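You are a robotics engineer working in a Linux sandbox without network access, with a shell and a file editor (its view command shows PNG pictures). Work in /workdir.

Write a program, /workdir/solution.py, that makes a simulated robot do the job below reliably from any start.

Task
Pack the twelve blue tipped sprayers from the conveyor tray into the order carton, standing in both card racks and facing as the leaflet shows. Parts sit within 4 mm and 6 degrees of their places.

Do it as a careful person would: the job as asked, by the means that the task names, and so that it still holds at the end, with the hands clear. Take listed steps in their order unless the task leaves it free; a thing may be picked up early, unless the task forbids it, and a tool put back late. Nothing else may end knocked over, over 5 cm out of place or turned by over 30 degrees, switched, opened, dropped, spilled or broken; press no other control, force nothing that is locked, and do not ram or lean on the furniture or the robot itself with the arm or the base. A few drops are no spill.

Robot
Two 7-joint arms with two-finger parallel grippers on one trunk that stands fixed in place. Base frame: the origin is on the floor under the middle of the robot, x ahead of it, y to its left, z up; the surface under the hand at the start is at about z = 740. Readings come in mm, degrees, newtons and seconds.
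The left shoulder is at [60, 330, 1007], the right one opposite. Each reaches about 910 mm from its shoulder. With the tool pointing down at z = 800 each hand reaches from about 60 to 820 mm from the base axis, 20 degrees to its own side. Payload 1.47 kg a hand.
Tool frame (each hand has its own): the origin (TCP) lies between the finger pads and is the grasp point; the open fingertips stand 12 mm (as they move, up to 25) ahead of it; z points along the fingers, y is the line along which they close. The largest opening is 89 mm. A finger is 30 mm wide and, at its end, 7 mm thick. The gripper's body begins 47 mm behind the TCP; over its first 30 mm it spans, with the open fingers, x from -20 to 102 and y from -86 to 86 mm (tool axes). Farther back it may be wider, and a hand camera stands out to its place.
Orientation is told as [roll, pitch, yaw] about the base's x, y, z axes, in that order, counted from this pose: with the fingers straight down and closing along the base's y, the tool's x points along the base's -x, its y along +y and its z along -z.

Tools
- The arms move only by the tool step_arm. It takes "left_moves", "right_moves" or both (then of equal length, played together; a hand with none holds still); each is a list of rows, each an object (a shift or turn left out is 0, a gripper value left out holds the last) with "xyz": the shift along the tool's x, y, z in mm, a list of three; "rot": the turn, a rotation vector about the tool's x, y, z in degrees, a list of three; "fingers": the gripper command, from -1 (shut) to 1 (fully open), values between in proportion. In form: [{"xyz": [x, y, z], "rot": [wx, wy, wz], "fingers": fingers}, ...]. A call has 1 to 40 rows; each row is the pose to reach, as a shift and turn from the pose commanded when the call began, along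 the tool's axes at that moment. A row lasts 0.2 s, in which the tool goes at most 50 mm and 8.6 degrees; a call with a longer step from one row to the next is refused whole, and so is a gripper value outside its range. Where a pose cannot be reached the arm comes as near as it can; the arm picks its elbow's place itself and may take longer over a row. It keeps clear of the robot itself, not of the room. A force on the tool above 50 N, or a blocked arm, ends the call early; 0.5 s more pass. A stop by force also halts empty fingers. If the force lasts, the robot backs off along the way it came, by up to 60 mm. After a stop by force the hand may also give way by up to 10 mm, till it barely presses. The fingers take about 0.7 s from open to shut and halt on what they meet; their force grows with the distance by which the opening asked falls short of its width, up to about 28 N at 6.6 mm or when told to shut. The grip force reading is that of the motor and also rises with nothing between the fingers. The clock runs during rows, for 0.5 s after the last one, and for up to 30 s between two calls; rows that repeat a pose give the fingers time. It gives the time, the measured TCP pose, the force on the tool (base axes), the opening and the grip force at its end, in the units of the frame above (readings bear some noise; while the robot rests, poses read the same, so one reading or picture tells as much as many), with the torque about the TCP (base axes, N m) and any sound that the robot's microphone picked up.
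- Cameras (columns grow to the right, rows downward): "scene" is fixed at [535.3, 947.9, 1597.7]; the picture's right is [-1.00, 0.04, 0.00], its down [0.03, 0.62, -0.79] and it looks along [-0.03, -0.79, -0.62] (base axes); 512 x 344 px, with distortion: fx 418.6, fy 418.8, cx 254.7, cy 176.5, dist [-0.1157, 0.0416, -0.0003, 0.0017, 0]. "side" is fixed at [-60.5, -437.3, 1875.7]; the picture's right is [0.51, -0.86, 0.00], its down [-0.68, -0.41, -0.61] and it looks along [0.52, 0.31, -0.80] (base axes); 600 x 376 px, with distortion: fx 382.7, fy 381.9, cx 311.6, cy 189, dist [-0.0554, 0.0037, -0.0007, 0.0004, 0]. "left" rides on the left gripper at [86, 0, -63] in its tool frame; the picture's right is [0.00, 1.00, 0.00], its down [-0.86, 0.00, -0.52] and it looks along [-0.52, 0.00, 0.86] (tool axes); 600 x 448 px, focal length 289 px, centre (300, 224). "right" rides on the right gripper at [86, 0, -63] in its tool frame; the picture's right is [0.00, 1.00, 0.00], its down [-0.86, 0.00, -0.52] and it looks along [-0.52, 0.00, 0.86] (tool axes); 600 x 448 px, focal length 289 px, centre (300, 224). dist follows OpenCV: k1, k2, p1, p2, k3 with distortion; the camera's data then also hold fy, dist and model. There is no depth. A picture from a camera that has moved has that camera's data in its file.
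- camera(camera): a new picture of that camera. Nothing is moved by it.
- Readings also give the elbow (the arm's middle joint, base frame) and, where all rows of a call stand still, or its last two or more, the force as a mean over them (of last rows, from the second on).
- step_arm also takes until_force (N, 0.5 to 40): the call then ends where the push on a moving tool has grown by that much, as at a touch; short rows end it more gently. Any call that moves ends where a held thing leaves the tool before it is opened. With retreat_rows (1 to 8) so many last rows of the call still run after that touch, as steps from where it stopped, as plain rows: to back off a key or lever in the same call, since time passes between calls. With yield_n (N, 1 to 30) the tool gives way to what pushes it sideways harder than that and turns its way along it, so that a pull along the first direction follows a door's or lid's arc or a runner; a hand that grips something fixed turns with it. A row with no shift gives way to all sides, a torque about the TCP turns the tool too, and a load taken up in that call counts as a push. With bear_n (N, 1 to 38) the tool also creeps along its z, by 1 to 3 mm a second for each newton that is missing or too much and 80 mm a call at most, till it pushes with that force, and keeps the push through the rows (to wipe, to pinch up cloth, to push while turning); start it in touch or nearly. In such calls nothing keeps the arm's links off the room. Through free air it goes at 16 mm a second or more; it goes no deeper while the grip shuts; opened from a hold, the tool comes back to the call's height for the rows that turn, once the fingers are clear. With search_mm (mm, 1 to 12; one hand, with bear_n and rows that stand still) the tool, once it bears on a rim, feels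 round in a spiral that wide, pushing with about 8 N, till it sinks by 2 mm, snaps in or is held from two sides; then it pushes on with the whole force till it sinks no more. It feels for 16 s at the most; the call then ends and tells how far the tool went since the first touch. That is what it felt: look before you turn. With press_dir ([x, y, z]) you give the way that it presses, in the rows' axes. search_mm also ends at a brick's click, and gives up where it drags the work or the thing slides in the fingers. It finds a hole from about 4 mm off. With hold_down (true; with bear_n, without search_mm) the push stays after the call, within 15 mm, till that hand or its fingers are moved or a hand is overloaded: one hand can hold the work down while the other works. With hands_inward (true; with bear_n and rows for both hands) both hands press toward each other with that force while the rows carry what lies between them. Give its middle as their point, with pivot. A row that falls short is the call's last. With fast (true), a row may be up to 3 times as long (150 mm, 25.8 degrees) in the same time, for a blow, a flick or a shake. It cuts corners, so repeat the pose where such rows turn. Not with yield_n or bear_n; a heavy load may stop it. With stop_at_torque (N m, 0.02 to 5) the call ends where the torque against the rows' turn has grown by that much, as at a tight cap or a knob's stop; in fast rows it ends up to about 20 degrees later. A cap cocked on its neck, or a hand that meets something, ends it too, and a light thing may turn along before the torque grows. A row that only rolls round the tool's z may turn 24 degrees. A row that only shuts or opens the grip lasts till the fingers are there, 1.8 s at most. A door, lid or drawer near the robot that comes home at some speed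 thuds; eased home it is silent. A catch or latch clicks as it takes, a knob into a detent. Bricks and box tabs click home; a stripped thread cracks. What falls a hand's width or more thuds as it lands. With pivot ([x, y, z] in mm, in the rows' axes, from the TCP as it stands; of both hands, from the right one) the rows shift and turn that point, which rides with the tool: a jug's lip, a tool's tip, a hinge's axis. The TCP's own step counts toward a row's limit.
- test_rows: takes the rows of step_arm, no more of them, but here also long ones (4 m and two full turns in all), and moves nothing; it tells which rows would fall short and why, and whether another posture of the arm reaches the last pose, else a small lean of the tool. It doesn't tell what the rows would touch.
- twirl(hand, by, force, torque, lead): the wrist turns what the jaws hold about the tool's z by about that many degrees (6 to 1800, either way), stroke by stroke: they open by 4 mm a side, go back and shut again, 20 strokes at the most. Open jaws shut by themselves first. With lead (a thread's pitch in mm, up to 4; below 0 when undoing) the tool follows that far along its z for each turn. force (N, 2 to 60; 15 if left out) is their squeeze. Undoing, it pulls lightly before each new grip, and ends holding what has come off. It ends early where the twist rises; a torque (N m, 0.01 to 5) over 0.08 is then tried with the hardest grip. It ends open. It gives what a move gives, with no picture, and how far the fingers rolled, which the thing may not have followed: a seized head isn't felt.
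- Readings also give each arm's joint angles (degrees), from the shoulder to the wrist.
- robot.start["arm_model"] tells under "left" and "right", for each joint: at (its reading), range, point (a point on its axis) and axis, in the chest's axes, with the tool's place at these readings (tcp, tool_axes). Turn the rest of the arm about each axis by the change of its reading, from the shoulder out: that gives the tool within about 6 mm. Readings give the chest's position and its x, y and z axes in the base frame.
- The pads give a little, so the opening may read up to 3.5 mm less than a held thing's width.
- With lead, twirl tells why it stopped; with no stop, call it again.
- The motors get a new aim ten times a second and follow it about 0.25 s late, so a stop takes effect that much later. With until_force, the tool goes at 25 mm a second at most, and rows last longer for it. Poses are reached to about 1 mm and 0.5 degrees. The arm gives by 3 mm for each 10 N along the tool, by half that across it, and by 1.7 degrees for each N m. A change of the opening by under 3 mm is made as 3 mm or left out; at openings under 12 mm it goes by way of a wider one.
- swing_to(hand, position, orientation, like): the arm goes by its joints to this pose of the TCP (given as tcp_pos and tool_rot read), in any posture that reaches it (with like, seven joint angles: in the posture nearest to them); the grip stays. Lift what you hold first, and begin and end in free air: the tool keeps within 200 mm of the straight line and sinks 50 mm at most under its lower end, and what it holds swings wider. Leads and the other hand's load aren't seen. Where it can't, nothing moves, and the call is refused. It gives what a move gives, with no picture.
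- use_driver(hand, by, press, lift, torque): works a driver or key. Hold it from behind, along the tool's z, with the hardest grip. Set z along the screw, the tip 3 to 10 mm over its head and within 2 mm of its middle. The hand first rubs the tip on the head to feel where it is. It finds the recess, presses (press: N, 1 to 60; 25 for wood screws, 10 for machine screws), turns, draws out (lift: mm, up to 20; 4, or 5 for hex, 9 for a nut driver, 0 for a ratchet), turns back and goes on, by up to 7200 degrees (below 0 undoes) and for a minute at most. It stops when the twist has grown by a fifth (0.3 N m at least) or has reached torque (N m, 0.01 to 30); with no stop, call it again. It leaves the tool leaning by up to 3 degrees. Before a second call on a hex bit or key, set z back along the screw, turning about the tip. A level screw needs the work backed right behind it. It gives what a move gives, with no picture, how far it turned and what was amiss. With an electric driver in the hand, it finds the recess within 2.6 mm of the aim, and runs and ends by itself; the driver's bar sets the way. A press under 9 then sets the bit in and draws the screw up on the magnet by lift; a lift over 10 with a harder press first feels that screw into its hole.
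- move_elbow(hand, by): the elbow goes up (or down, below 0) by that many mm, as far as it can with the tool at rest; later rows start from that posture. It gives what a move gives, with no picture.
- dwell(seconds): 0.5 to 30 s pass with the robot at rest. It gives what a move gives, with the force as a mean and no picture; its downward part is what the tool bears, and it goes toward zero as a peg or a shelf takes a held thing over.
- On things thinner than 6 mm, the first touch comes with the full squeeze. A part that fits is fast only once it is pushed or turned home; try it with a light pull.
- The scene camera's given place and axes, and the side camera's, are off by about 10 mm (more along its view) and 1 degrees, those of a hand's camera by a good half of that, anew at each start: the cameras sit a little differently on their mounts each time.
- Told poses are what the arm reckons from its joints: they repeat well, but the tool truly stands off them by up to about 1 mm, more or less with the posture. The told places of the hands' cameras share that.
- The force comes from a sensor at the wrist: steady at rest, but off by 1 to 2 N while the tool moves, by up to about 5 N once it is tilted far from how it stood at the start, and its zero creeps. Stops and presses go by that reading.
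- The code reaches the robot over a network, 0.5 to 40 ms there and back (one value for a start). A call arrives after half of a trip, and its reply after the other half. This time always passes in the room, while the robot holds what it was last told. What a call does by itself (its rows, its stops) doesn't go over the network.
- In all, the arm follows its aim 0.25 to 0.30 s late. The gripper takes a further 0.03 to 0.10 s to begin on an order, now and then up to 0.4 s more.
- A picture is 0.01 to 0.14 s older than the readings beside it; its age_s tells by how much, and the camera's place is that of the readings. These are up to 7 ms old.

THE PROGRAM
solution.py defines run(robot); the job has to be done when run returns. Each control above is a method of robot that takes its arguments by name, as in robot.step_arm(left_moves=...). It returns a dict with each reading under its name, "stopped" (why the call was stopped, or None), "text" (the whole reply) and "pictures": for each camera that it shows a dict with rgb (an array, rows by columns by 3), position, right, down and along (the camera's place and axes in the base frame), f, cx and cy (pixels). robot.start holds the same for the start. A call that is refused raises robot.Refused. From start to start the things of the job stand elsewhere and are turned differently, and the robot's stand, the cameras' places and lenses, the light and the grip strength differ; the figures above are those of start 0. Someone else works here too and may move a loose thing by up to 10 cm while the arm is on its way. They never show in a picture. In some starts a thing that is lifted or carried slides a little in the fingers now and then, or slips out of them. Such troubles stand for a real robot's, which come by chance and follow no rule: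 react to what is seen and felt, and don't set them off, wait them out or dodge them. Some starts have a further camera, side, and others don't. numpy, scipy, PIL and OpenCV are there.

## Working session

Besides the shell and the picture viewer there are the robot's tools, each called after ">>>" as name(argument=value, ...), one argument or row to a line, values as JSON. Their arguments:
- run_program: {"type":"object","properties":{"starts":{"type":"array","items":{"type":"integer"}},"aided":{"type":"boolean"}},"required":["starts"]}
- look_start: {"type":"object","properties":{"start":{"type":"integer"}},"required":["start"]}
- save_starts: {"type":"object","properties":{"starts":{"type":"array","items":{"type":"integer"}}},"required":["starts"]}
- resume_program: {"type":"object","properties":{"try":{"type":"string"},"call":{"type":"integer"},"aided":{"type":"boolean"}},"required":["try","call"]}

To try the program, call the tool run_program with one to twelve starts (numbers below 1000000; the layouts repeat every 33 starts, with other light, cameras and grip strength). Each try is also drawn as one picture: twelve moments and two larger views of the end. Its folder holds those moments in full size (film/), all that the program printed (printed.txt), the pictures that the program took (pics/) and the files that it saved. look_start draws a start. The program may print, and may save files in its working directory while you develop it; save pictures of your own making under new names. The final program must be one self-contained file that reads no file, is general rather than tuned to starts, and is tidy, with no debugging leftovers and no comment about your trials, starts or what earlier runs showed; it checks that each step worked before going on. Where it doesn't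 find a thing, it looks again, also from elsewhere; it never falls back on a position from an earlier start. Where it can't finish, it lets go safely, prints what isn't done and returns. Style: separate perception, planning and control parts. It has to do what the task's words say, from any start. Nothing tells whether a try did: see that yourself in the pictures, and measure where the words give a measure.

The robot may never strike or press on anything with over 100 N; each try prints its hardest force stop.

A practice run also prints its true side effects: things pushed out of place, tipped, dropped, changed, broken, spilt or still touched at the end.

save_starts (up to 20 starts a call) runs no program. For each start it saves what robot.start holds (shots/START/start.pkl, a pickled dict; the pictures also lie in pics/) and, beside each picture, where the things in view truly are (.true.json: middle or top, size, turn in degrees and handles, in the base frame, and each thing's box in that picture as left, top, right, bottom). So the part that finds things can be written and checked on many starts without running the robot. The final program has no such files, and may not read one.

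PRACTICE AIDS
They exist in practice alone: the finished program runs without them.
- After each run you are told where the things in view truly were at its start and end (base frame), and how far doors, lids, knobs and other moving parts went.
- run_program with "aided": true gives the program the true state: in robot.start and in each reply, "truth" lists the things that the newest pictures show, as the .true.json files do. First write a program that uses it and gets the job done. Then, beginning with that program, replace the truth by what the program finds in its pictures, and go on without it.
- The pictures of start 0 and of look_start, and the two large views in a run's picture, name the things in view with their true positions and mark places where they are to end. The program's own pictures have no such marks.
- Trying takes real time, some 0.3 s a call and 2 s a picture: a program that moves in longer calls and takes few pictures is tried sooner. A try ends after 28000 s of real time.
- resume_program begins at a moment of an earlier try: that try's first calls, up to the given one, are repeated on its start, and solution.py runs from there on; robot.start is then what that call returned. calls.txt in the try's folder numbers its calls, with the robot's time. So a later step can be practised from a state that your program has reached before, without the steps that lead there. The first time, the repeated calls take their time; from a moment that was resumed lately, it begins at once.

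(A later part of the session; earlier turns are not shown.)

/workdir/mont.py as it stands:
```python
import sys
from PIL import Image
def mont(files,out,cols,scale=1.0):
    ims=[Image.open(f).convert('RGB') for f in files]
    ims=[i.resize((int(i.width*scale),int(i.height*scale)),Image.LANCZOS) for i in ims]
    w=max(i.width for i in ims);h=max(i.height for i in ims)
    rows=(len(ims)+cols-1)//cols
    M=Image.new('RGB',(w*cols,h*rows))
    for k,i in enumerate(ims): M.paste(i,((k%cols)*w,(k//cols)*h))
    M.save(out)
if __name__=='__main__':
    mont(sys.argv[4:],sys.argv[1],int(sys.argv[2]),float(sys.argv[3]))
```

View /tmp/m1.png

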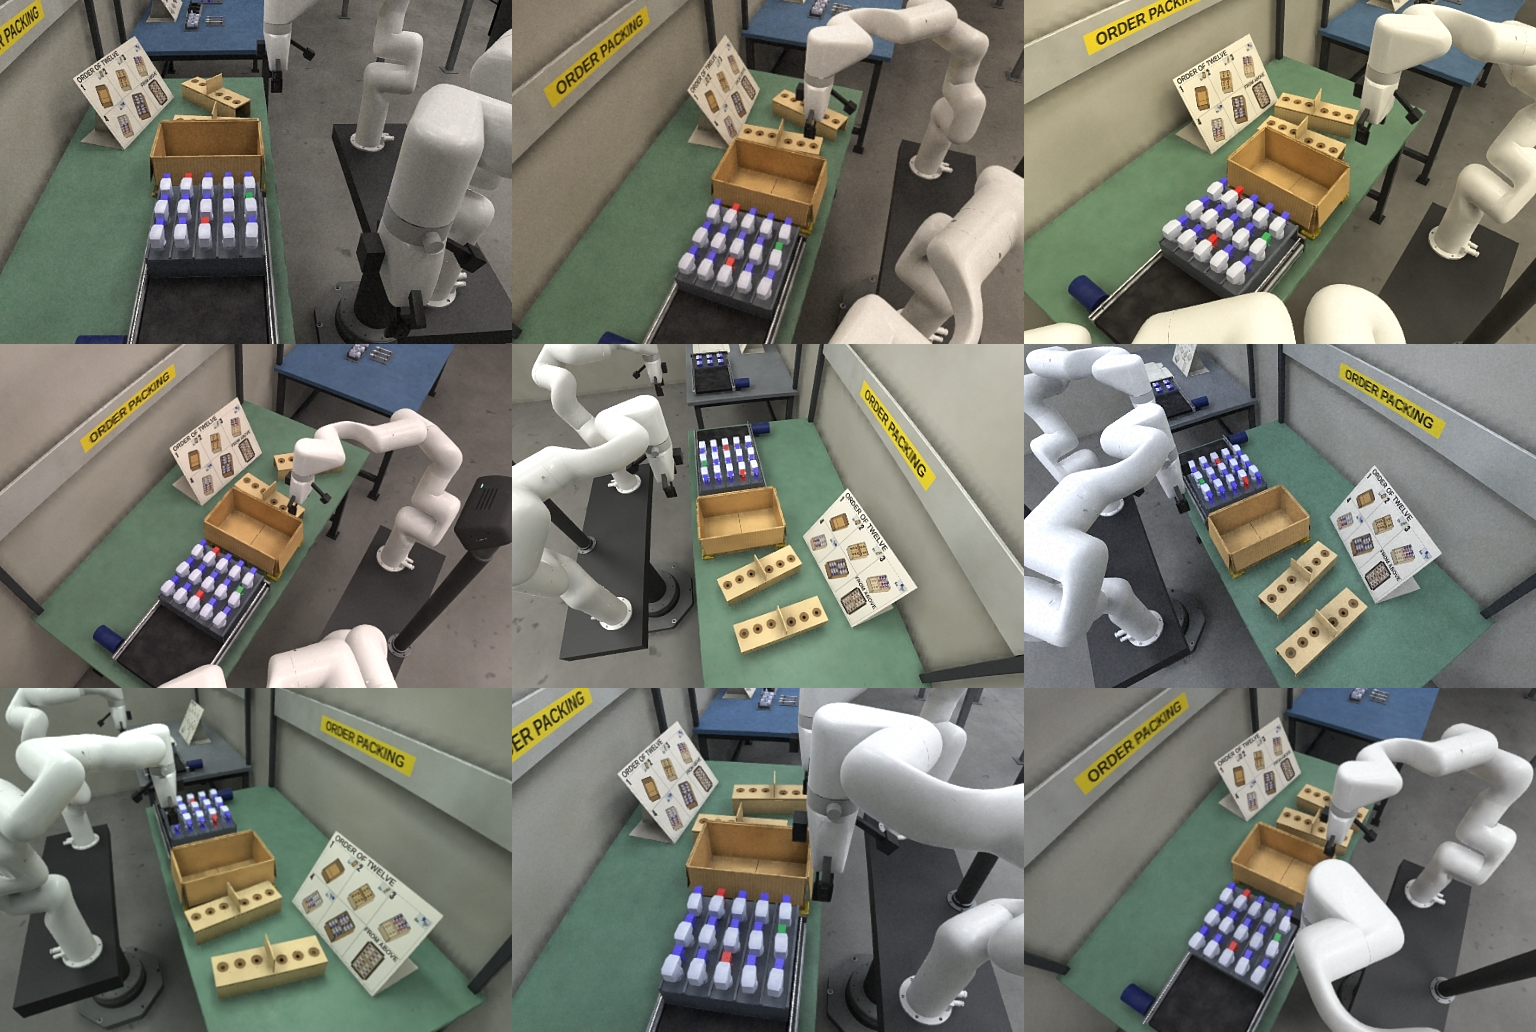

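View /tmp/m2.png

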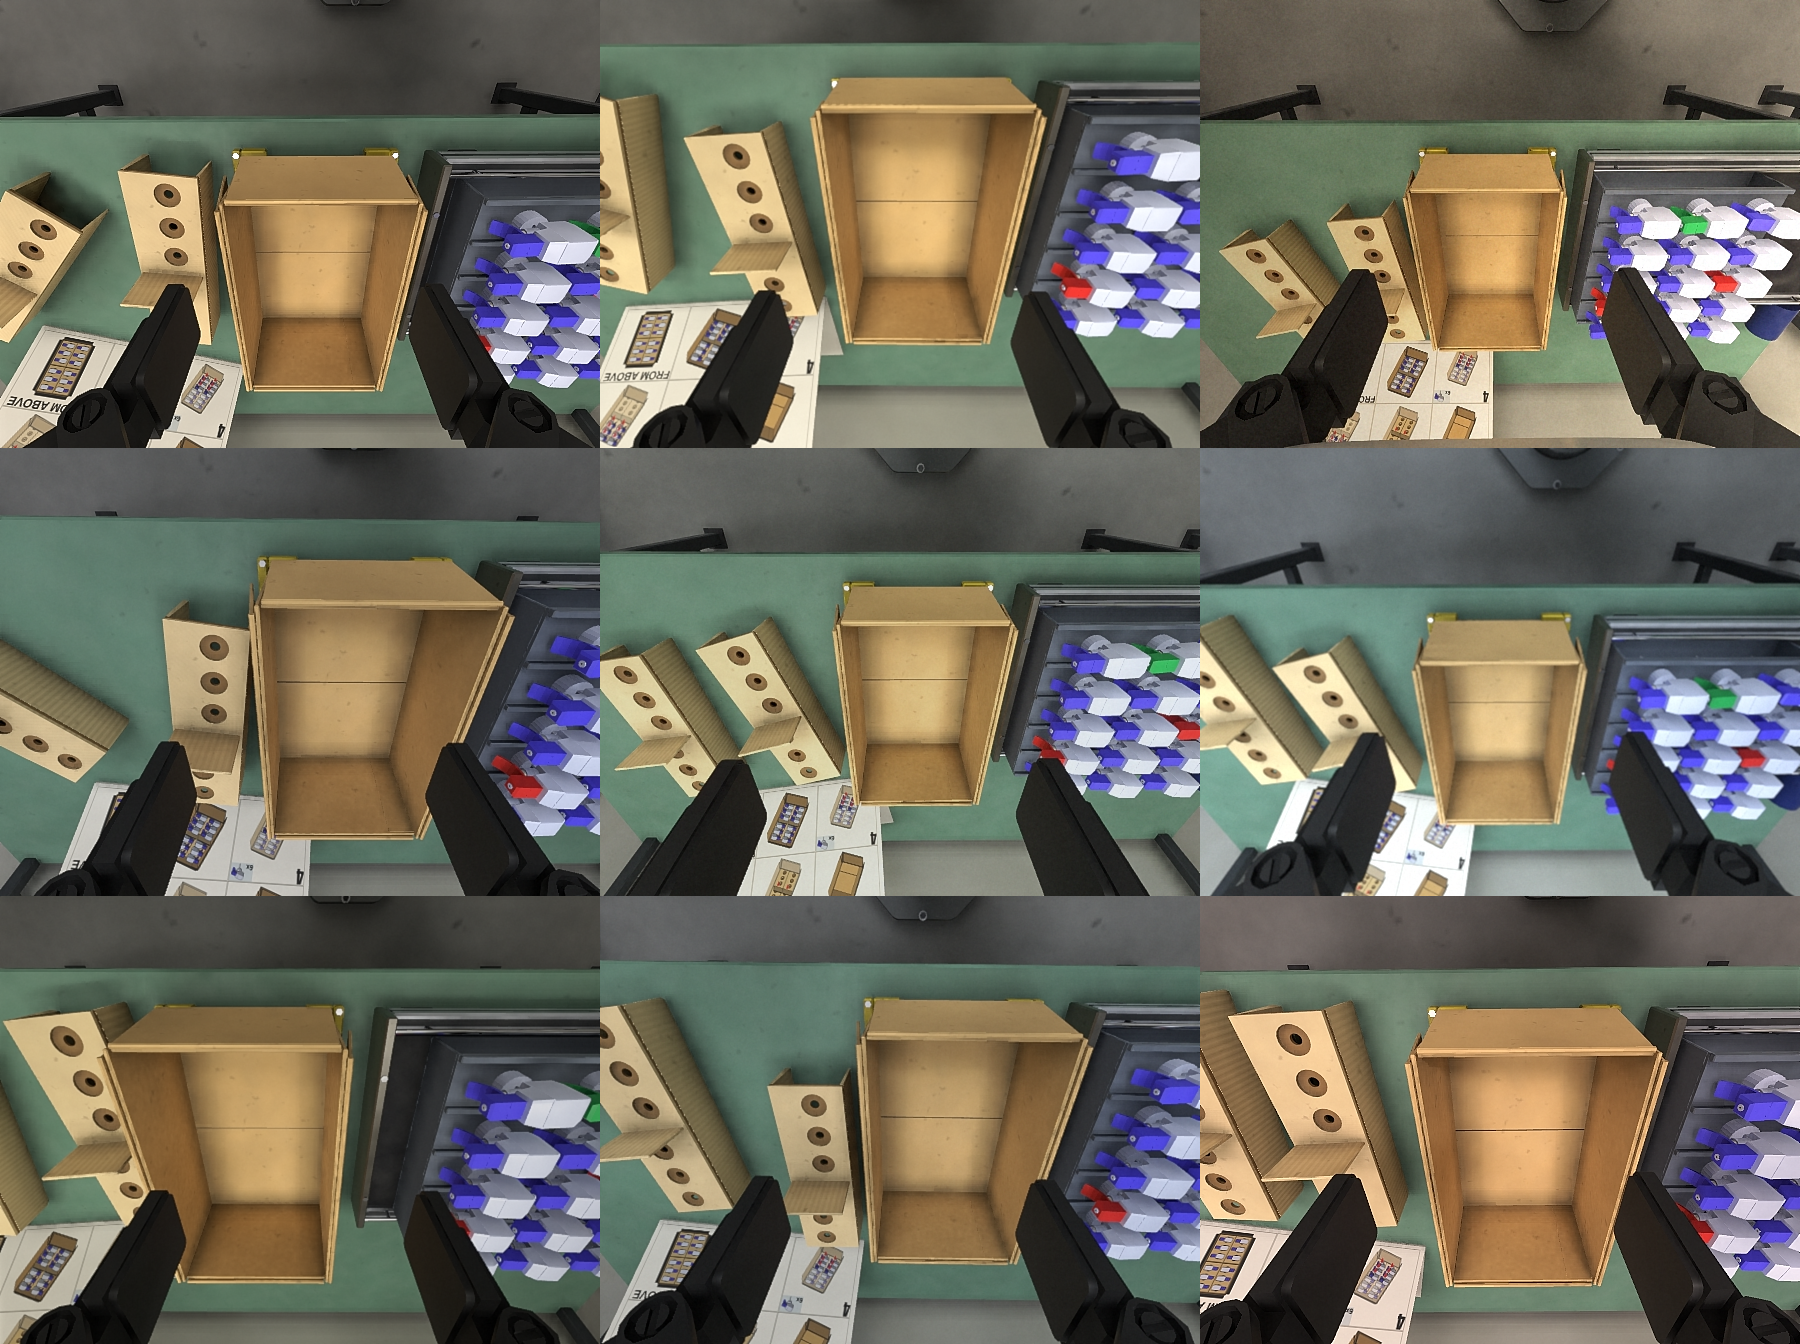

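```bash
cd /workdir; mkdir -p dev; cat > dev/geo.py <<'E'
import numpy as np, json, cv2, pickle
from PIL import Image
def load(path):
    path=path[:-4] if path.endswith('.png') else path
    c=json.load(open(path+'.json'))
    c={k:(np.array(v,float) if isinstance(v,list) else v) for k,v in c.items()}
    c['rgb']=np.array(Image.open(path+'.png').convert('RGB'))
    return c
def Rc(c): return np.array([c['right'],c['down'],c['along']])
def K(c): return np.array([[c['f'],0,c['cx']],[0,c.get('fy',c['f']),c['cy']],[0,0,1.]])
def ray(c,uv):
    uv=np.atleast_2d(np.array(uv,float))
    p=cv2.undistortPoints(uv.reshape(-1,1,2),K(c),c.get('dist',np.zeros(5))).reshape(-1,2)
    d=np.c_[p,np.ones(len(p))]@Rc(c)
    return d/np.linalg.norm(d,axis=1,keepdims=True)
def proj(c,P):
    P=np.atleast_2d(np.array(P,float))
    q=(P-c['position'])@Rc(c).T
    return cv2.projectPoints(q.reshape(-1,1,3),np.zeros(3),np.zeros(3),K(c),c.get('dist',np.zeros(5)))[0].reshape(-1,2)
def onz(c,uv,z):
    d=ray(c,uv); return c['position']+d*((z-c['position'][2])/d[:,2])[:,None]
def tri(obs):
    A=np.zeros((3,3));b=np.zeros(3)
    for c,uv in obs:
        d=ray(c,uv)[0];M=np.eye(3)-np.outer(d,d);A+=M;b+=M@c['position']
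    return np.linalg.solve(A,b)
E
cd /workdir; python3 -c "
import sys; sys.path.insert(0,'dev')
from geo import *
a=load('shots/0/pics/000_scene');b=load('shots/0/pics/000_side')
for u,v in [((73,67),(470,102)),((135,37),(595,170)),((174,95),(545,225)),((113,145),(425,150))]:
    print(tri([(a,u),(b,v)]))
"
python3 mont.py /tmp/m1.png 2 1.6 shots/0/pics/000_s{cene,ide}.png shots/9/pics/000_s{cene,ide}.png
```

```text
[1088.04018409 -380.81432181 1037.10839995]
[ 978.22135374 -795.78469835 1009.10647955]
[ 858.69287958 -751.46461284  780.57745319]
[ 999.61413245 -293.69946091  797.74706033]
```

View /tmp/m1.png

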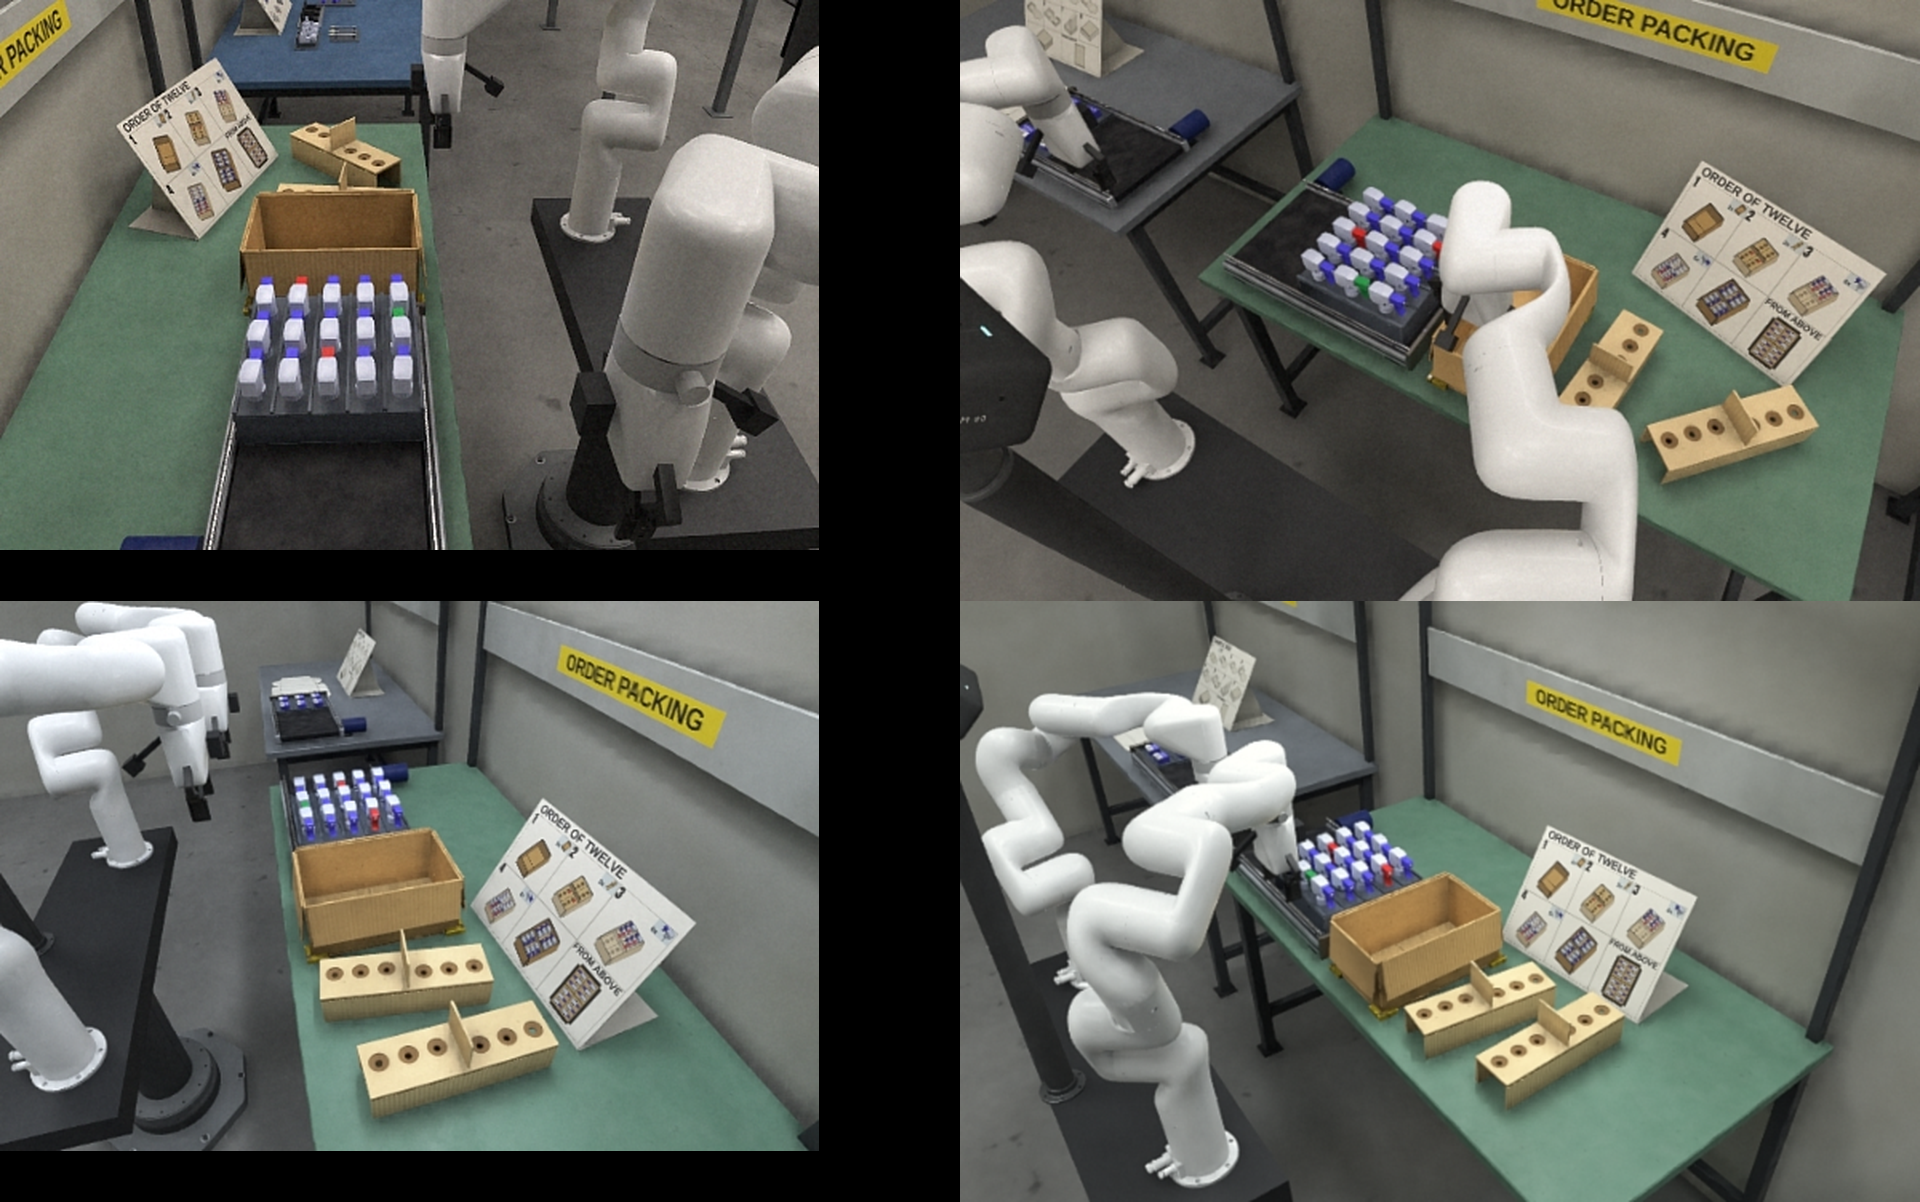

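```bash
cd /workdir; cat > dev/base.py <<'E'
import numpy as np
from scipy.spatial.transform import Rotation as Rot
R0=np.diag([-1.,1.,-1.])
def rpy2R(r): return Rot.from_euler('xyz',r,degrees=True).as_matrix()@R0
def R2rpy(R): return Rot.from_matrix(R@R0).as_euler('xyz',degrees=True)
CAM=np.array([86.,0,-63])
class Arm:
    def __init__(s,robot,hand):
        s.robot=robot;s.hand=hand;s.last=robot.start
    @property
    def p(s): return np.array(s.last[s.hand+'_tcp_pos'],float)
    @property
    def R(s): return rpy2R(s.last[s.hand+'_tool_rot'])
    def rows(s,p,R,fingers=None,mm=45,deg=8):
        d=s.R.T@(np.array(p,float)-s.p);w=Rot.from_matrix(s.R.T@R).as_rotvec(degrees=True)
        n=int(max(1,np.ceil(np.linalg.norm(d)/mm),np.ceil(np.linalg.norm(w)/deg)))
        rows=[{'xyz':(d*k/n).tolist(),'rot':(w*k/n).tolist()} for k in range(1,n+1)]
        if fingers is not None:
            for r in rows: r['fingers']=fingers
        return rows
    def go(s,p,rpy=(0,0,0),fingers=None,mm=45,deg=8,**kw):
        R=rpy2R(rpy) if np.shape(rpy)==(3,) else rpy
        rows=s.rows(p,R,fingers,mm,deg)
        s.last=s.robot.step_arm(**{s.hand+'_moves':rows},**kw)
        l=s.last;h=s.hand
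        print('go',np.round(p,1),'->',l[h+'_tcp_pos'],l[h+'_tool_rot'],'F',l[h+'_force'],'open',l[h+'_opening'],l['stopped'],list(l.get('pictures',{})),'t',l['t'])
        return s.last
    def pic(s,cam=None):
        cam=cam or s.hand
        return s.robot.camera(camera=cam)['pictures'][cam]
    def camto(s,c,rpy):
        R=rpy2R(rpy)
        return s.go(np.array(c)-R@CAM,rpy)
E
cat dev/base.py > solution.py; cat >> solution.py <<'E'
def run(robot):
    r=Arm(robot,'right')
    print(r.go([500,-300,1150],(0,0,0),fingers=1)['text'])
    for c,rpy in [((600,-440,1130),(0,-30,-15)),((740,-470,1080),(0,-30,-15)),((780,-400,1020),(0,-30,-15)),((760,-520,1020),(0,-30,-15)),((720,-620,1000),(0,-30,-15)),((790,-510,1090),(0,-30,-15)),((760,-630,1080),(0,-30,-15))]:
        r.camto(c,rpy); r.pic()
    r.go([550,-400,1100],(0,0,0)); r.pic()
    r.go([600,-360,950],(0,0,0)); r.pic()
    r.go([600,-360,1100],(0,0,0))
    r.go([640,-150,1050],(0,0,0)); r.pic()
    r.go([640,-150,1100],(0,25,0)); r.pic()
    r.go([560,100,1050],(0,0,0)); r.pic()
    r.go([560,100,960],(0,0,0)); r.pic()
    r.go([560,100,1050],(0,25,0)); r.pic()
    r.go([560,0,1000],(0,0,80)); r.pic()
    print(r.last['text'])
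E
```

```text
(no output)
```

>>> run_program(
  starts=[0],
  aided=true,
)

```text
start 0: the program ran to its end; ended at 27 s after 32 calls; force stops 0; side effects: none; picture: runs/002_start0/film.png
truly, at the start (base frame, mm): card rack middle [626.0, -359.0, 809.0], turned -96.0 degrees; blue tipped short sprayer middle [512.0, 257.0, 850.0], turned -94.0 degrees; blue tipped short sprayer middle [568.0, 257.0, 850.0], turned -87.0 degrees; blue tipped short sprayer middle [677.0, 258.0, 850.0], turned -91.0 degrees; blue tipped short sprayer middle [732.0, 259.0, 850.0], turned -93.0 degrees; blue tipped short sprayer middle [568.0, 170.0, 850.0], turned -88.0 degrees; blue tipped short sprayer middle [623.0, 171.0, 850.0], turned -90.0 degrees; card rack middle [635.0, -612.0, 809.0], turned -134.0 degrees; blue tipped short sprayer middle [678.0, 171.0, 850.0], turned -92.0 degrees; blue tipped short sprayer middle [733.0, 172.0, 850.0], turned -94.0 degrees; blue tipped short sprayer middle [514.0, 83.0, 850.0], turned -87.0 degrees; blue tipped short sprayer middle [569.0, 83.0, 850.0], turned -89.0 degrees; blue tipped short sprayer middle [624.0, 84.0, 850.0], turned -91.0 degrees; blue tipped short sprayer middle [734.0, 85.0, 850.0], turned -86.0 degrees; order carton near flap middle [462.0, -150.0, 837.0], turned to 172.0 degrees (shut -90.0, open 172.0); order carton right flap middle [635.0, -260.0, 842.0], turned to 172.0 degrees (shut -90.0, open 172.0)
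truly, at the end (base frame, mm): card rack middle [626.0, -359.0, 809.0], turned -96.0 degrees; blue tipped short sprayer middle [512.0, 257.0, 850.0], turned -94.0 degrees; blue tipped short sprayer middle [568.0, 257.0, 850.0], turned -87.0 degrees; blue tipped short sprayer middle [677.0, 258.0, 850.0], turned -91.0 degrees; blue tipped short sprayer middle [732.0, 259.0, 850.0], turned -93.0 degrees; blue tipped short sprayer middle [568.0, 170.0, 850.0], turned -88.0 degrees; blue tipped short sprayer middle [623.0, 171.0, 850.0], turned -90.0 degrees; card rack middle [635.0, -612.0, 809.0], turned -134.0 degrees; blue tipped short sprayer middle [678.0, 171.0, 850.0], turned -92.0 degrees; blue tipped short sprayer middle [733.0, 172.0, 850.0], turned -94.0 degrees; blue tipped short sprayer middle [514.0, 83.0, 850.0], turned -87.0 degrees; blue tipped short sprayer middle [569.0, 83.0, 850.0], turned -89.0 degrees; blue tipped short sprayer middle [624.0, 84.0, 850.0], turned -91.0 degrees; blue tipped short sprayer middle [734.0, 85.0, 850.0], turned -86.0 degrees; order carton left flap middle [635.0, -40.0, 842.0], turned to 172.0 degrees (shut -90.0, open 172.0); red tipped short sprayer middle [678.0, 84.0, 850.0], turned -93.0 degrees
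truly, parts that move: order carton near flap turns from -90 (shut) to 172 (open) degrees: 172 at the start, 172 to 172 on the way, 172 at the end; order carton right flap turns from -90 (shut) to 172 (open) degrees: 172 at the start, 172 to 172 on the way, 172 at the end; order carton left flap turns from -90 (shut) to 172 (open) degrees: 172 at the start, 172 to 172 on the way, 172 at the end
, -0.3, 0.1] open 88.8 None [] t 6.5
go [ 882.4 -427.4 1008.4] -> [843.4, -480.3, 1056.9] [0.2, -30.4, -15.1] F [-0.2, -0.5, 0.5] open 88.8 None [] t 8.2
go [ 862.4 -547.4 1008.4] -> [845.9, -496.6, 1043.9] [0.1, -30.5, -15.0] F [-0.5, -0.2, 0.2] open 88.8 None [] t 9.5
go [ 822.4 -647.4  988.4] -> [825.7, -609.4, 1001.3] [0.2, -30.3, -15.1] F [-0.1, -0.4, 0.3] open 88.8 None [] t 10.8
go [ 892.4 -537.4 1078.4] -> [827.2, -605.8, 1005.0] [0.2, -30.6, -15.1] F [-0.3, -0.4, 0.5] open 88.8 None [] t 11.7
go [ 862.4 -657.4 1068.4] -> [827.3, -607.1, 1007.0] [0.1, -30.9, -15.1] F [-0.2, -0.6, 0.3] open 88.8 None [] t 12.5
go [ 550 -400 1100] -> [550.0, -399.6, 1099.4] [-0.2, -0.4, -0.1] F [-0.2, -0.8, 0.2] open 88.8 None [] t 14.8
go [ 600 -360  950] -> [599.4, -358.9, 949.2] [0.2, 0.5, -0.1] F [0.4, -0.2, 0.0] open 88.8 None [] t 16.3
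go [ 600 -360 1100] -> [599.4, -360.2, 1100.2] [-0.1, 0.0, 0.0] F [0.0, 0.0, -0.2] open 88.8 None [] t 17.7
go [ 640 -150 1050] -> [640.8, -151.2, 1049.7] [-0.1, -0.1, 0.0] F [-0.1, -0.5, 0.1] open 88.8 None [] t 20.1
go [ 640 -150 1100] -> [639.6, -148.8, 1065.2] [0.3, 7.3, 0.1] F [0.0, 0.3, -0.1] open 88.8 None [] t 21.0
go [ 560  100 1050] -> [615.7, -78.0, 1059.7] [0.1, 5.2, 0.3] F [-0.2, -0.3, -0.1] open 88.8 None [] t 22.1
go [560 100 960] -> [598.3, -24.4, 1028.6] [0.1, 3.4, 0.0] F [0.1, -0.2, -0.2] open 88.8 None [] t 23.9
go [ 560  100 1050] -> [598.4, -24.4, 1028.7] [0.0, 3.4, 0.0] F [0.1, -0.2, -0.2] open 88.8 None [] t 24.6
go [ 560    0 1000] -> [568.2, -6.0, 1006.8] [0.5, 0.5, 61.4] F [0.0, -0.4, 0.2] open 88.8 None [] t 27.1
t: 27.1
left_tcp_pos: [338.3, 618.0, 1120.0]
left_tool_rot: [0.0, 0.0, 0.0]
left_force: [-0.3, 0.2, 0.2]
left_wrist_torque: [-0.03, -0.04, -0.01]
left_opening: 88.8
left_gripper_force: 0.1
left_joint angles: [-47.5, -14.2, 1.3, 106.7, 0.3, 87.5, 133.7]
left_elbow: [46.9, 314.0, 1304.0]
right_tcp_pos: [568.2, -6.0, 1006.8]
right_tool_rot: [0.5, 0.5, 61.4]
right_force: [0.0, -0.4, 0.2]
right_wrist_torque: [0.03, 0.0, -0.01]
right_opening: 88.8
right_gripper_force: 0.1
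right_joint angles: [175.3, -81.9, -58.5, 69.1, -92.9, 122.6, -175.5]
right_elbow: [349.0, -308.8, 1075.9]
right hand out of reach, approached as far as the arm can: row 9 (row 9: joint 1, 7 at its end (1 is at the shoulder); short by 2.0 mm and 4.0 degrees)
right joints allow a turn about the tool's z of: [350.0, 0.0]
chest position: [-0.0, -0.0, 1007.0]
chest axes: [[1.0, -0.0001, 0.0], [0.0001, 1.0, 0.0001], [0.0, -0.0001, 1.0]]
```

```bash
cd /workdir; ls -R runs/002_start0; cat runs/002_start0/printed.txt | head -70; cat runs/002_start0/calls.txt | cut -c1-200 | head -40
```

```text
runs/002_start0:
calls.txt
film
film.png
pics
printed.txt
solution.py

runs/002_start0/film:
00_0s.png
01_0s.png
02_7s.png
03_7s.png
04_12s.png
05_12s.png
06_18s.png
07_18s.png
08_24s.png
09_24s.png
10_27s.png
11_27s.png

runs/002_start0/pics:
000_left.json
000_left.png
000_right.json
000_right.png
000_scene.json
000_scene.png
000_side.json
000_side.png
003_right.json
003_right.png
006_right.json
006_right.png
008_right.json
008_right.png
010_right.json
010_right.png
012_right.json
012_right.png
015_right.json
015_right.png
017_right.json
017_right.png
019_right.json
019_right.png
021_right.json
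021_right.png
025_right.json
025_right.png
027_right.json
027_right.png
029_right.json
029_right.png
032_right.json
032_right.png
034_right.json
034_right.png
036_right.json
036_right.png
go [ 500 -300 1150] -> [500.2, -300.1, 1149.8] [0.1, 0.0, -0.1] F [0.0, -0.1, -0.2] open 88.8 None [] t 1.5
t: 1.5
left_tcp_pos: [338.4, 617.8, 1120.3]
left_tool_rot: [0.0, 0.0, 0.0]
left_force: [0.2, -0.1, 0.2]
left_wrist_torque: [0.01, 0.03, 0.0]
left_opening: 88.8
left_gripper_force: 0.1
left_joint angles: [-47.6, -14.2, 1.3, 106.6, 0.3, 87.6, 133.7]
left_elbow: [47.0, 314.2, 1304.0]
right_tcp_pos: [500.2, -300.1, 1149.8]
right_tool_rot: [0.1, 0.0, -0.1]
right_force: [0.0, -0.1, -0.2]
right_wrist_torque: [0.01, 0.01, 0.0]
right_opening: 88.8
right_gripper_force: 0.2
right_joint angles: [69.1, -10.5, -57.7, 92.3, -8.8, 93.3, -168.5]
right_elbow: [91.8, -370.0, 1300.0]
right joints allow a turn about the tool's z of: [350.0, -50.0]
chest position: [-0.0, 0.1, 1007.0]
chest axes: [[1.0, 0.0, 0.0], [0.0, 1.0, 0.0], [0.0, 0.0, 1.0]]
go [ 702.4 -467.4 1118.4] -> [702.3, -467.3, 1120.0] [-0.3, -29.8, -14.7] F [-0.4, -0.2, -0.1] open 88.8 None [] t 4.3
go [ 842.4 -497.4 1068.4] -> [834.2, -497.2, 1071.0] [0.1, -30.2, -15.1] F [0.0, -0.3, 0.1] open 88.8 None [] t 6.5
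go [ 882.4 -427.4 1008.4] -> [843.4, -480.3, 1056.9] [0.2, -30.4, -15.1] F [-0.2, -0.5, 0.5] open 88.8 None [] t 8.2
go [ 862.4 -547.4 1008.4] -> [845.9, -496.6, 1043.9] [0.1, -30.5, -15.0] F [-0.5, -0.2, 0.2] open 88.8 None [] t 9.5
go [ 822.4 -647.4  988.4] -> [825.7, -609.4, 1001.3] [0.2, -30.3, -15.1] F [-0.1, -0.4, 0.3] open 88.8 None [] t 10.8
go [ 892.4 -537.4 1078.4] -> [827.2, -605.8, 1005.0] [0.2, -30.6, -15.1] F [-0.3, -0.4, 0.5] open 88.8 None [] t 11.7
go [ 862.4 -657.4 1068.4] -> [827.3, -607.1, 1007.0] [0.1, -30.9, -15.1] F [-0.2, -0.6, 0.3] open 88.8 None [] t 12.5
go [ 550 -400 1100] -> [550.0, -399.6, 1099.4] [-0.2, -0.4, -0.1] F [-0.2, -0.8, 0.2] open 88.8 None [] t 14.8
go [ 600 -360  950] -> [599.4, -358.9, 949.2] [0.2, 0.5, -0.1] F [0.4, -0.2, 0.0] open 88.8 None [] t 16.3
go [ 600 -360 1100] -> [599.4, -360.2, 1100.2] [-0.1, 0.0, 0.0] F [0.0, 0.0, -0.2] open 88.8 None [] t 17.7
go [ 640 -150 1050] -> [640.8, -151.2, 1049.7] [-0.1, -0.1, 0.0] F [-0.1, -0.5, 0.1] open 88.8 None [] t 20.1
go [ 640 -150 1100] -> [639.6, -148.8, 1065.2] [0.3, 7.3, 0.1] F [0.0, 0.3, -0.1] open 88.8 None [] t 21.0
go [ 560  100 1050] -> [615.7, -78.0, 1059.7] [0.1, 5.2, 0.3] F [-0.2, -0.3, -0.1] open 88.8 None [] t 22.1
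go [560 100 960] -> [598.3, -24.4, 1028.6] [0.1, 3.4, 0.0] F [0.1, -0.2, -0.2] open 88.8 None [] t 23.9
go [ 560  100 1050] -> [598.4, -24.4, 1028.7] [0.0, 3.4, 0.0] F [0.1, -0.2, -0.2] open 88.8 None [] t 24.6
go [ 560    0 1000] -> [568.2, -6.0, 1006.8] [0.5, 0.5, 61.4] F [0.0, -0.4, 0.2] open 88.8 None [] t 27.1
t: 27.1
left_tcp_pos: [338.3, 618.0, 1120.0]
left_tool_rot: [0.0, 0.0, 0.0]
left_force: [-0.3, 0.2, 0.2]
left_wrist_torque: [-0.03, -0.04, -0.01]
left_opening: 88.8
left_gripper_force: 0.1
left_joint angles: [-47.5, -14.2, 1.3, 106.7, 0.3, 87.5, 133.7]
left_elbow: [46.9, 314.0, 1304.0]
right_tcp_pos: [568.2, -6.0, 1006.8]
right_tool_rot: [0.5, 0.5, 61.4]
right_force: [0.0, -0.4, 0.2]
right_wrist_torque: [0.03, 0.0, -0.01]
right_opening: 88.8
right_gripper_force: 0.1
right_joint angles: [175.3, -81.9, -58.5, 69.1, -92.9, 122.6, -175.5]
right_elbow: [349.0, -308.8, 1075.9]
right hand out of reach, approached as far as the arm can: row 9 (row 9: joint 1, 7 at its end (1 is at the shoulder); short by 2.0 mm and 4.0 degrees)
right joints allow a turn about the tool's z of: [350.0, 0.0]
chest position: [-0.0, -0.0, 1007.0]
chest axes: [[1.0, -0.0001, 0.0], [0.0001, 1.0, 0.0001], [0.0, -0.0001, 1.0]]
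1 1.5 s step_arm
2 4.3 s step_arm
3 4.3 s camera
4 6.5 s step_arm
5 6.5 s camera
6 8.2 s step_arm
7 8.2 s camera
8 9.5 s step_arm
9 9.5 s camera
10 10.8 s step_arm
11 10.9 s camera
12 11.7 s step_arm
13 11.7 s camera
14 12.5 s step_arm
15 12.5 s camera
16 14.8 s step_arm
17 14.8 s camera
18 16.3 s step_arm
19 16.3 s camera
20 17.7 s step_arm
21 20.1 s step_arm
22 20.1 s camera
23 21.0 s step_arm
24 21.0 s camera
25 22.1 s step_arm
26 22.1 s camera
27 23.9 s step_arm
28 23.9 s camera
29 24.6 s step_arm
30 24.6 s camera
31 27.1 s step_arm
32 27.1 s camera
```

View /workdir/runs/002_start0/film.png

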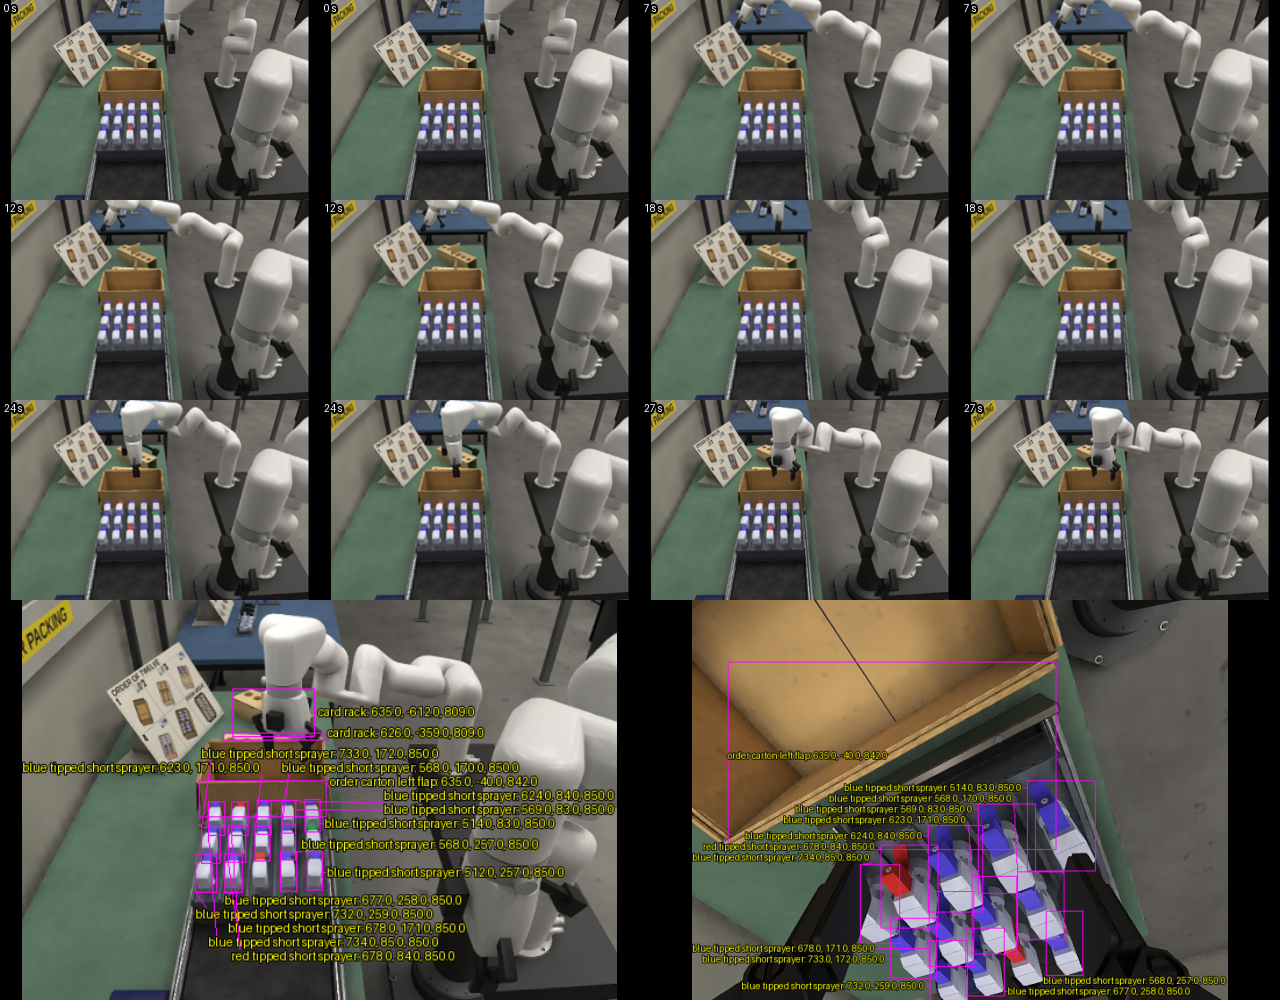

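```bash
cd /workdir; python3 -c "
from PIL import Image
fs=['003','006','010','012']
M=Image.new('RGB',(1920,1434))
for k,f in enumerate(fs):
    i=Image.open(f'runs/002_start0/pics/{f}_right.png').rotate(180).resize((960,717),Image.LANCZOS)
    M.paste(i,((k%2)*960,(k//2)*717))
M.save('/tmp/m1.png')
"
```

```text
(no output)
```

View /tmp/m1.png

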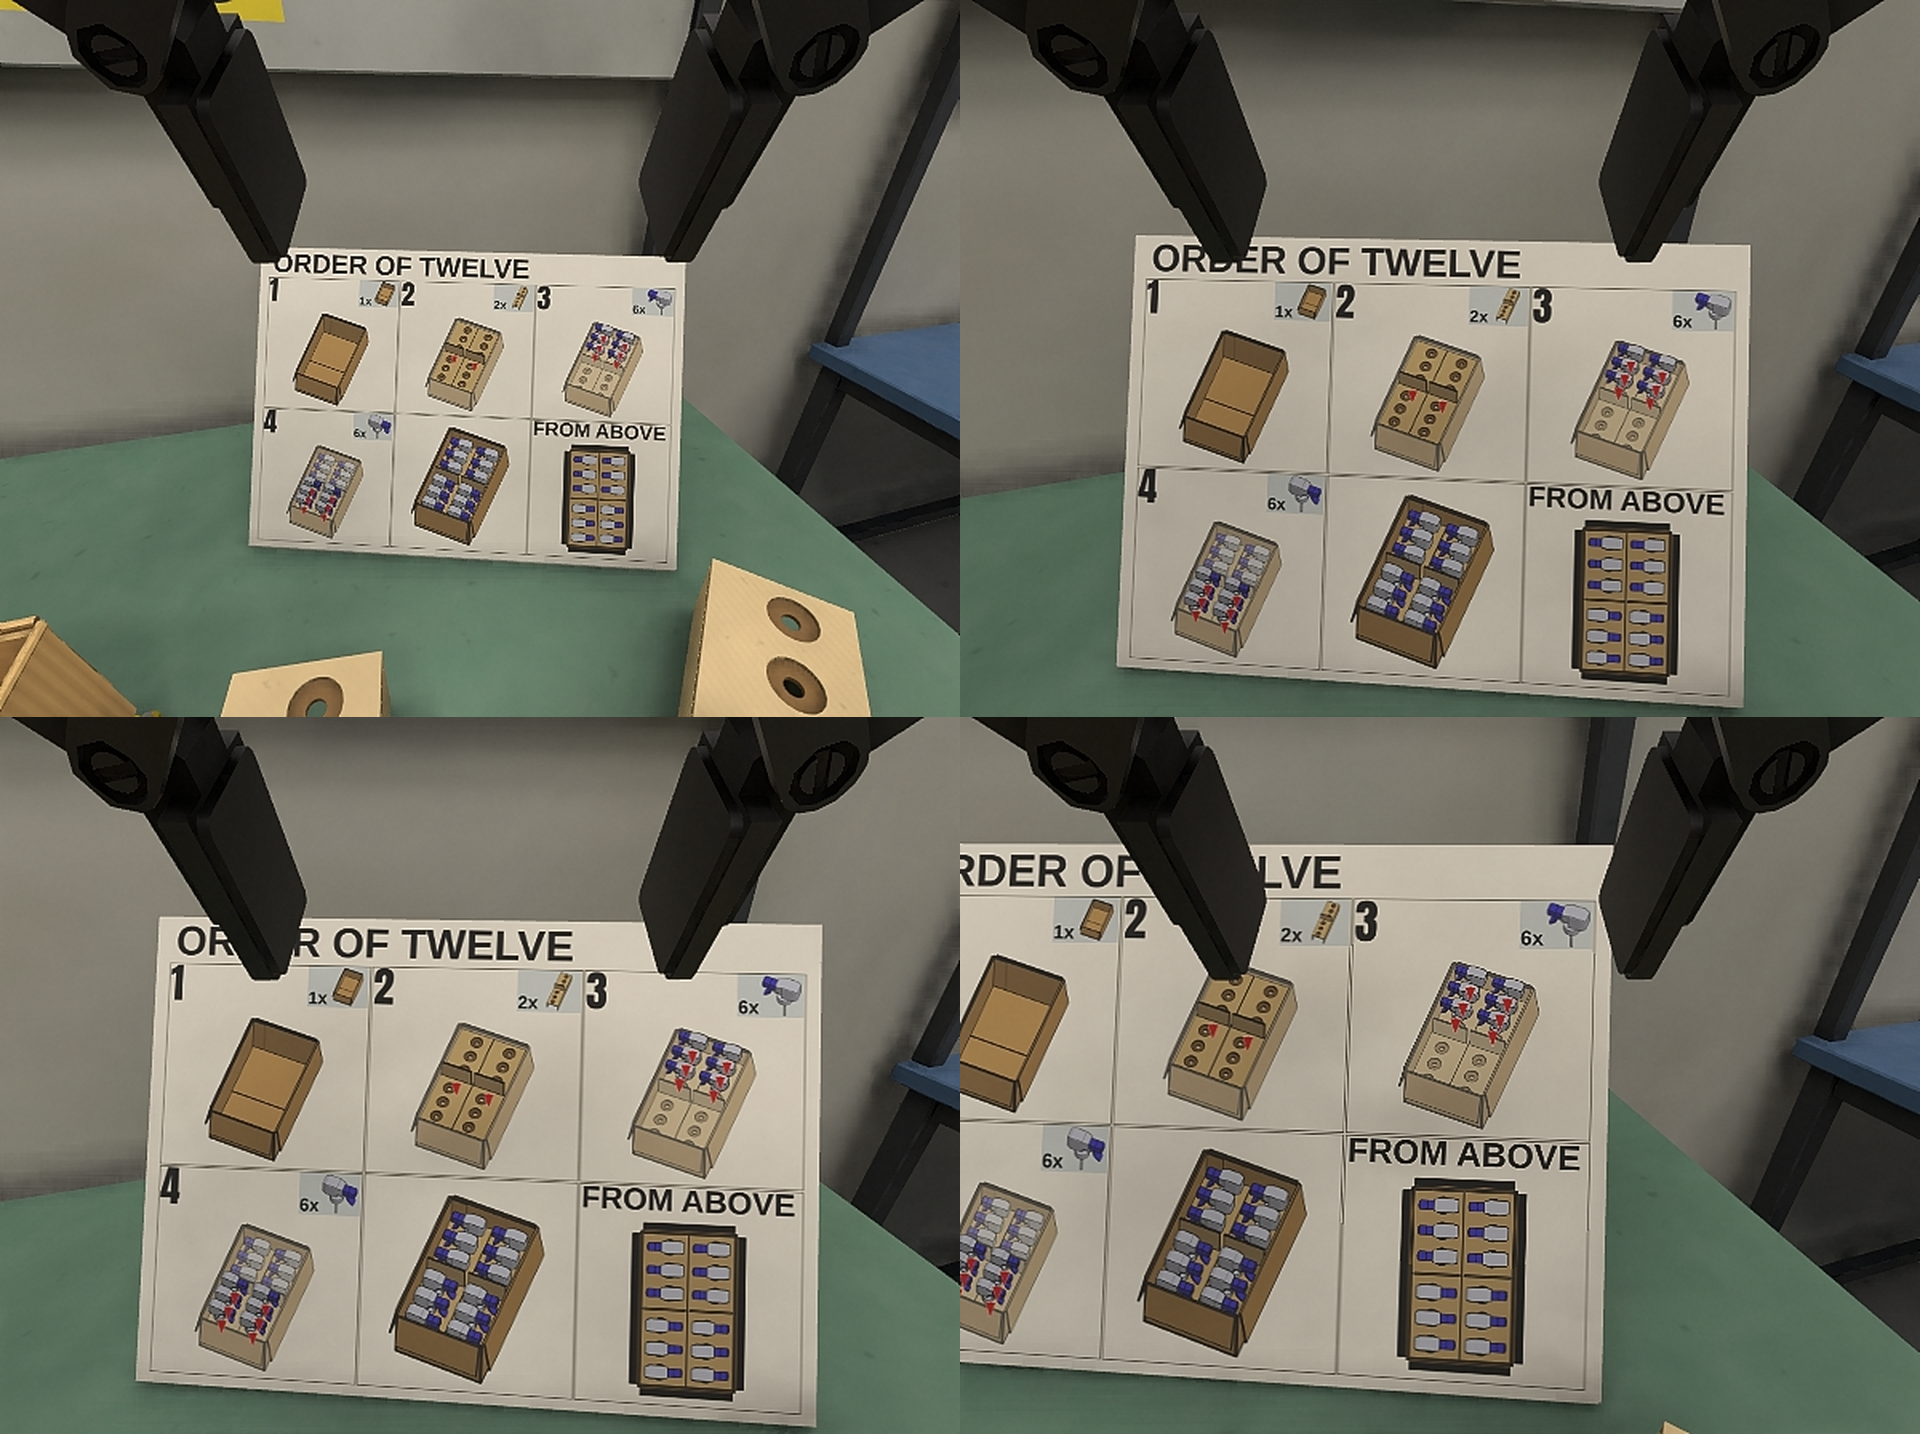

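```bash
cd /workdir; python3 -c "
from PIL import Image
i=Image.open('runs/002_start0/pics/012_right.png').rotate(180).crop((0,100,420,430)).resize((1680,1320),Image.LANCZOS).save('/tmp/m1.png')
"; python3 mont.py /tmp/m2.png 3 1.1 runs/002_start0/pics/0{19,21,25,27,29,32,34,36}_right.png
```

```text
(no output)
```

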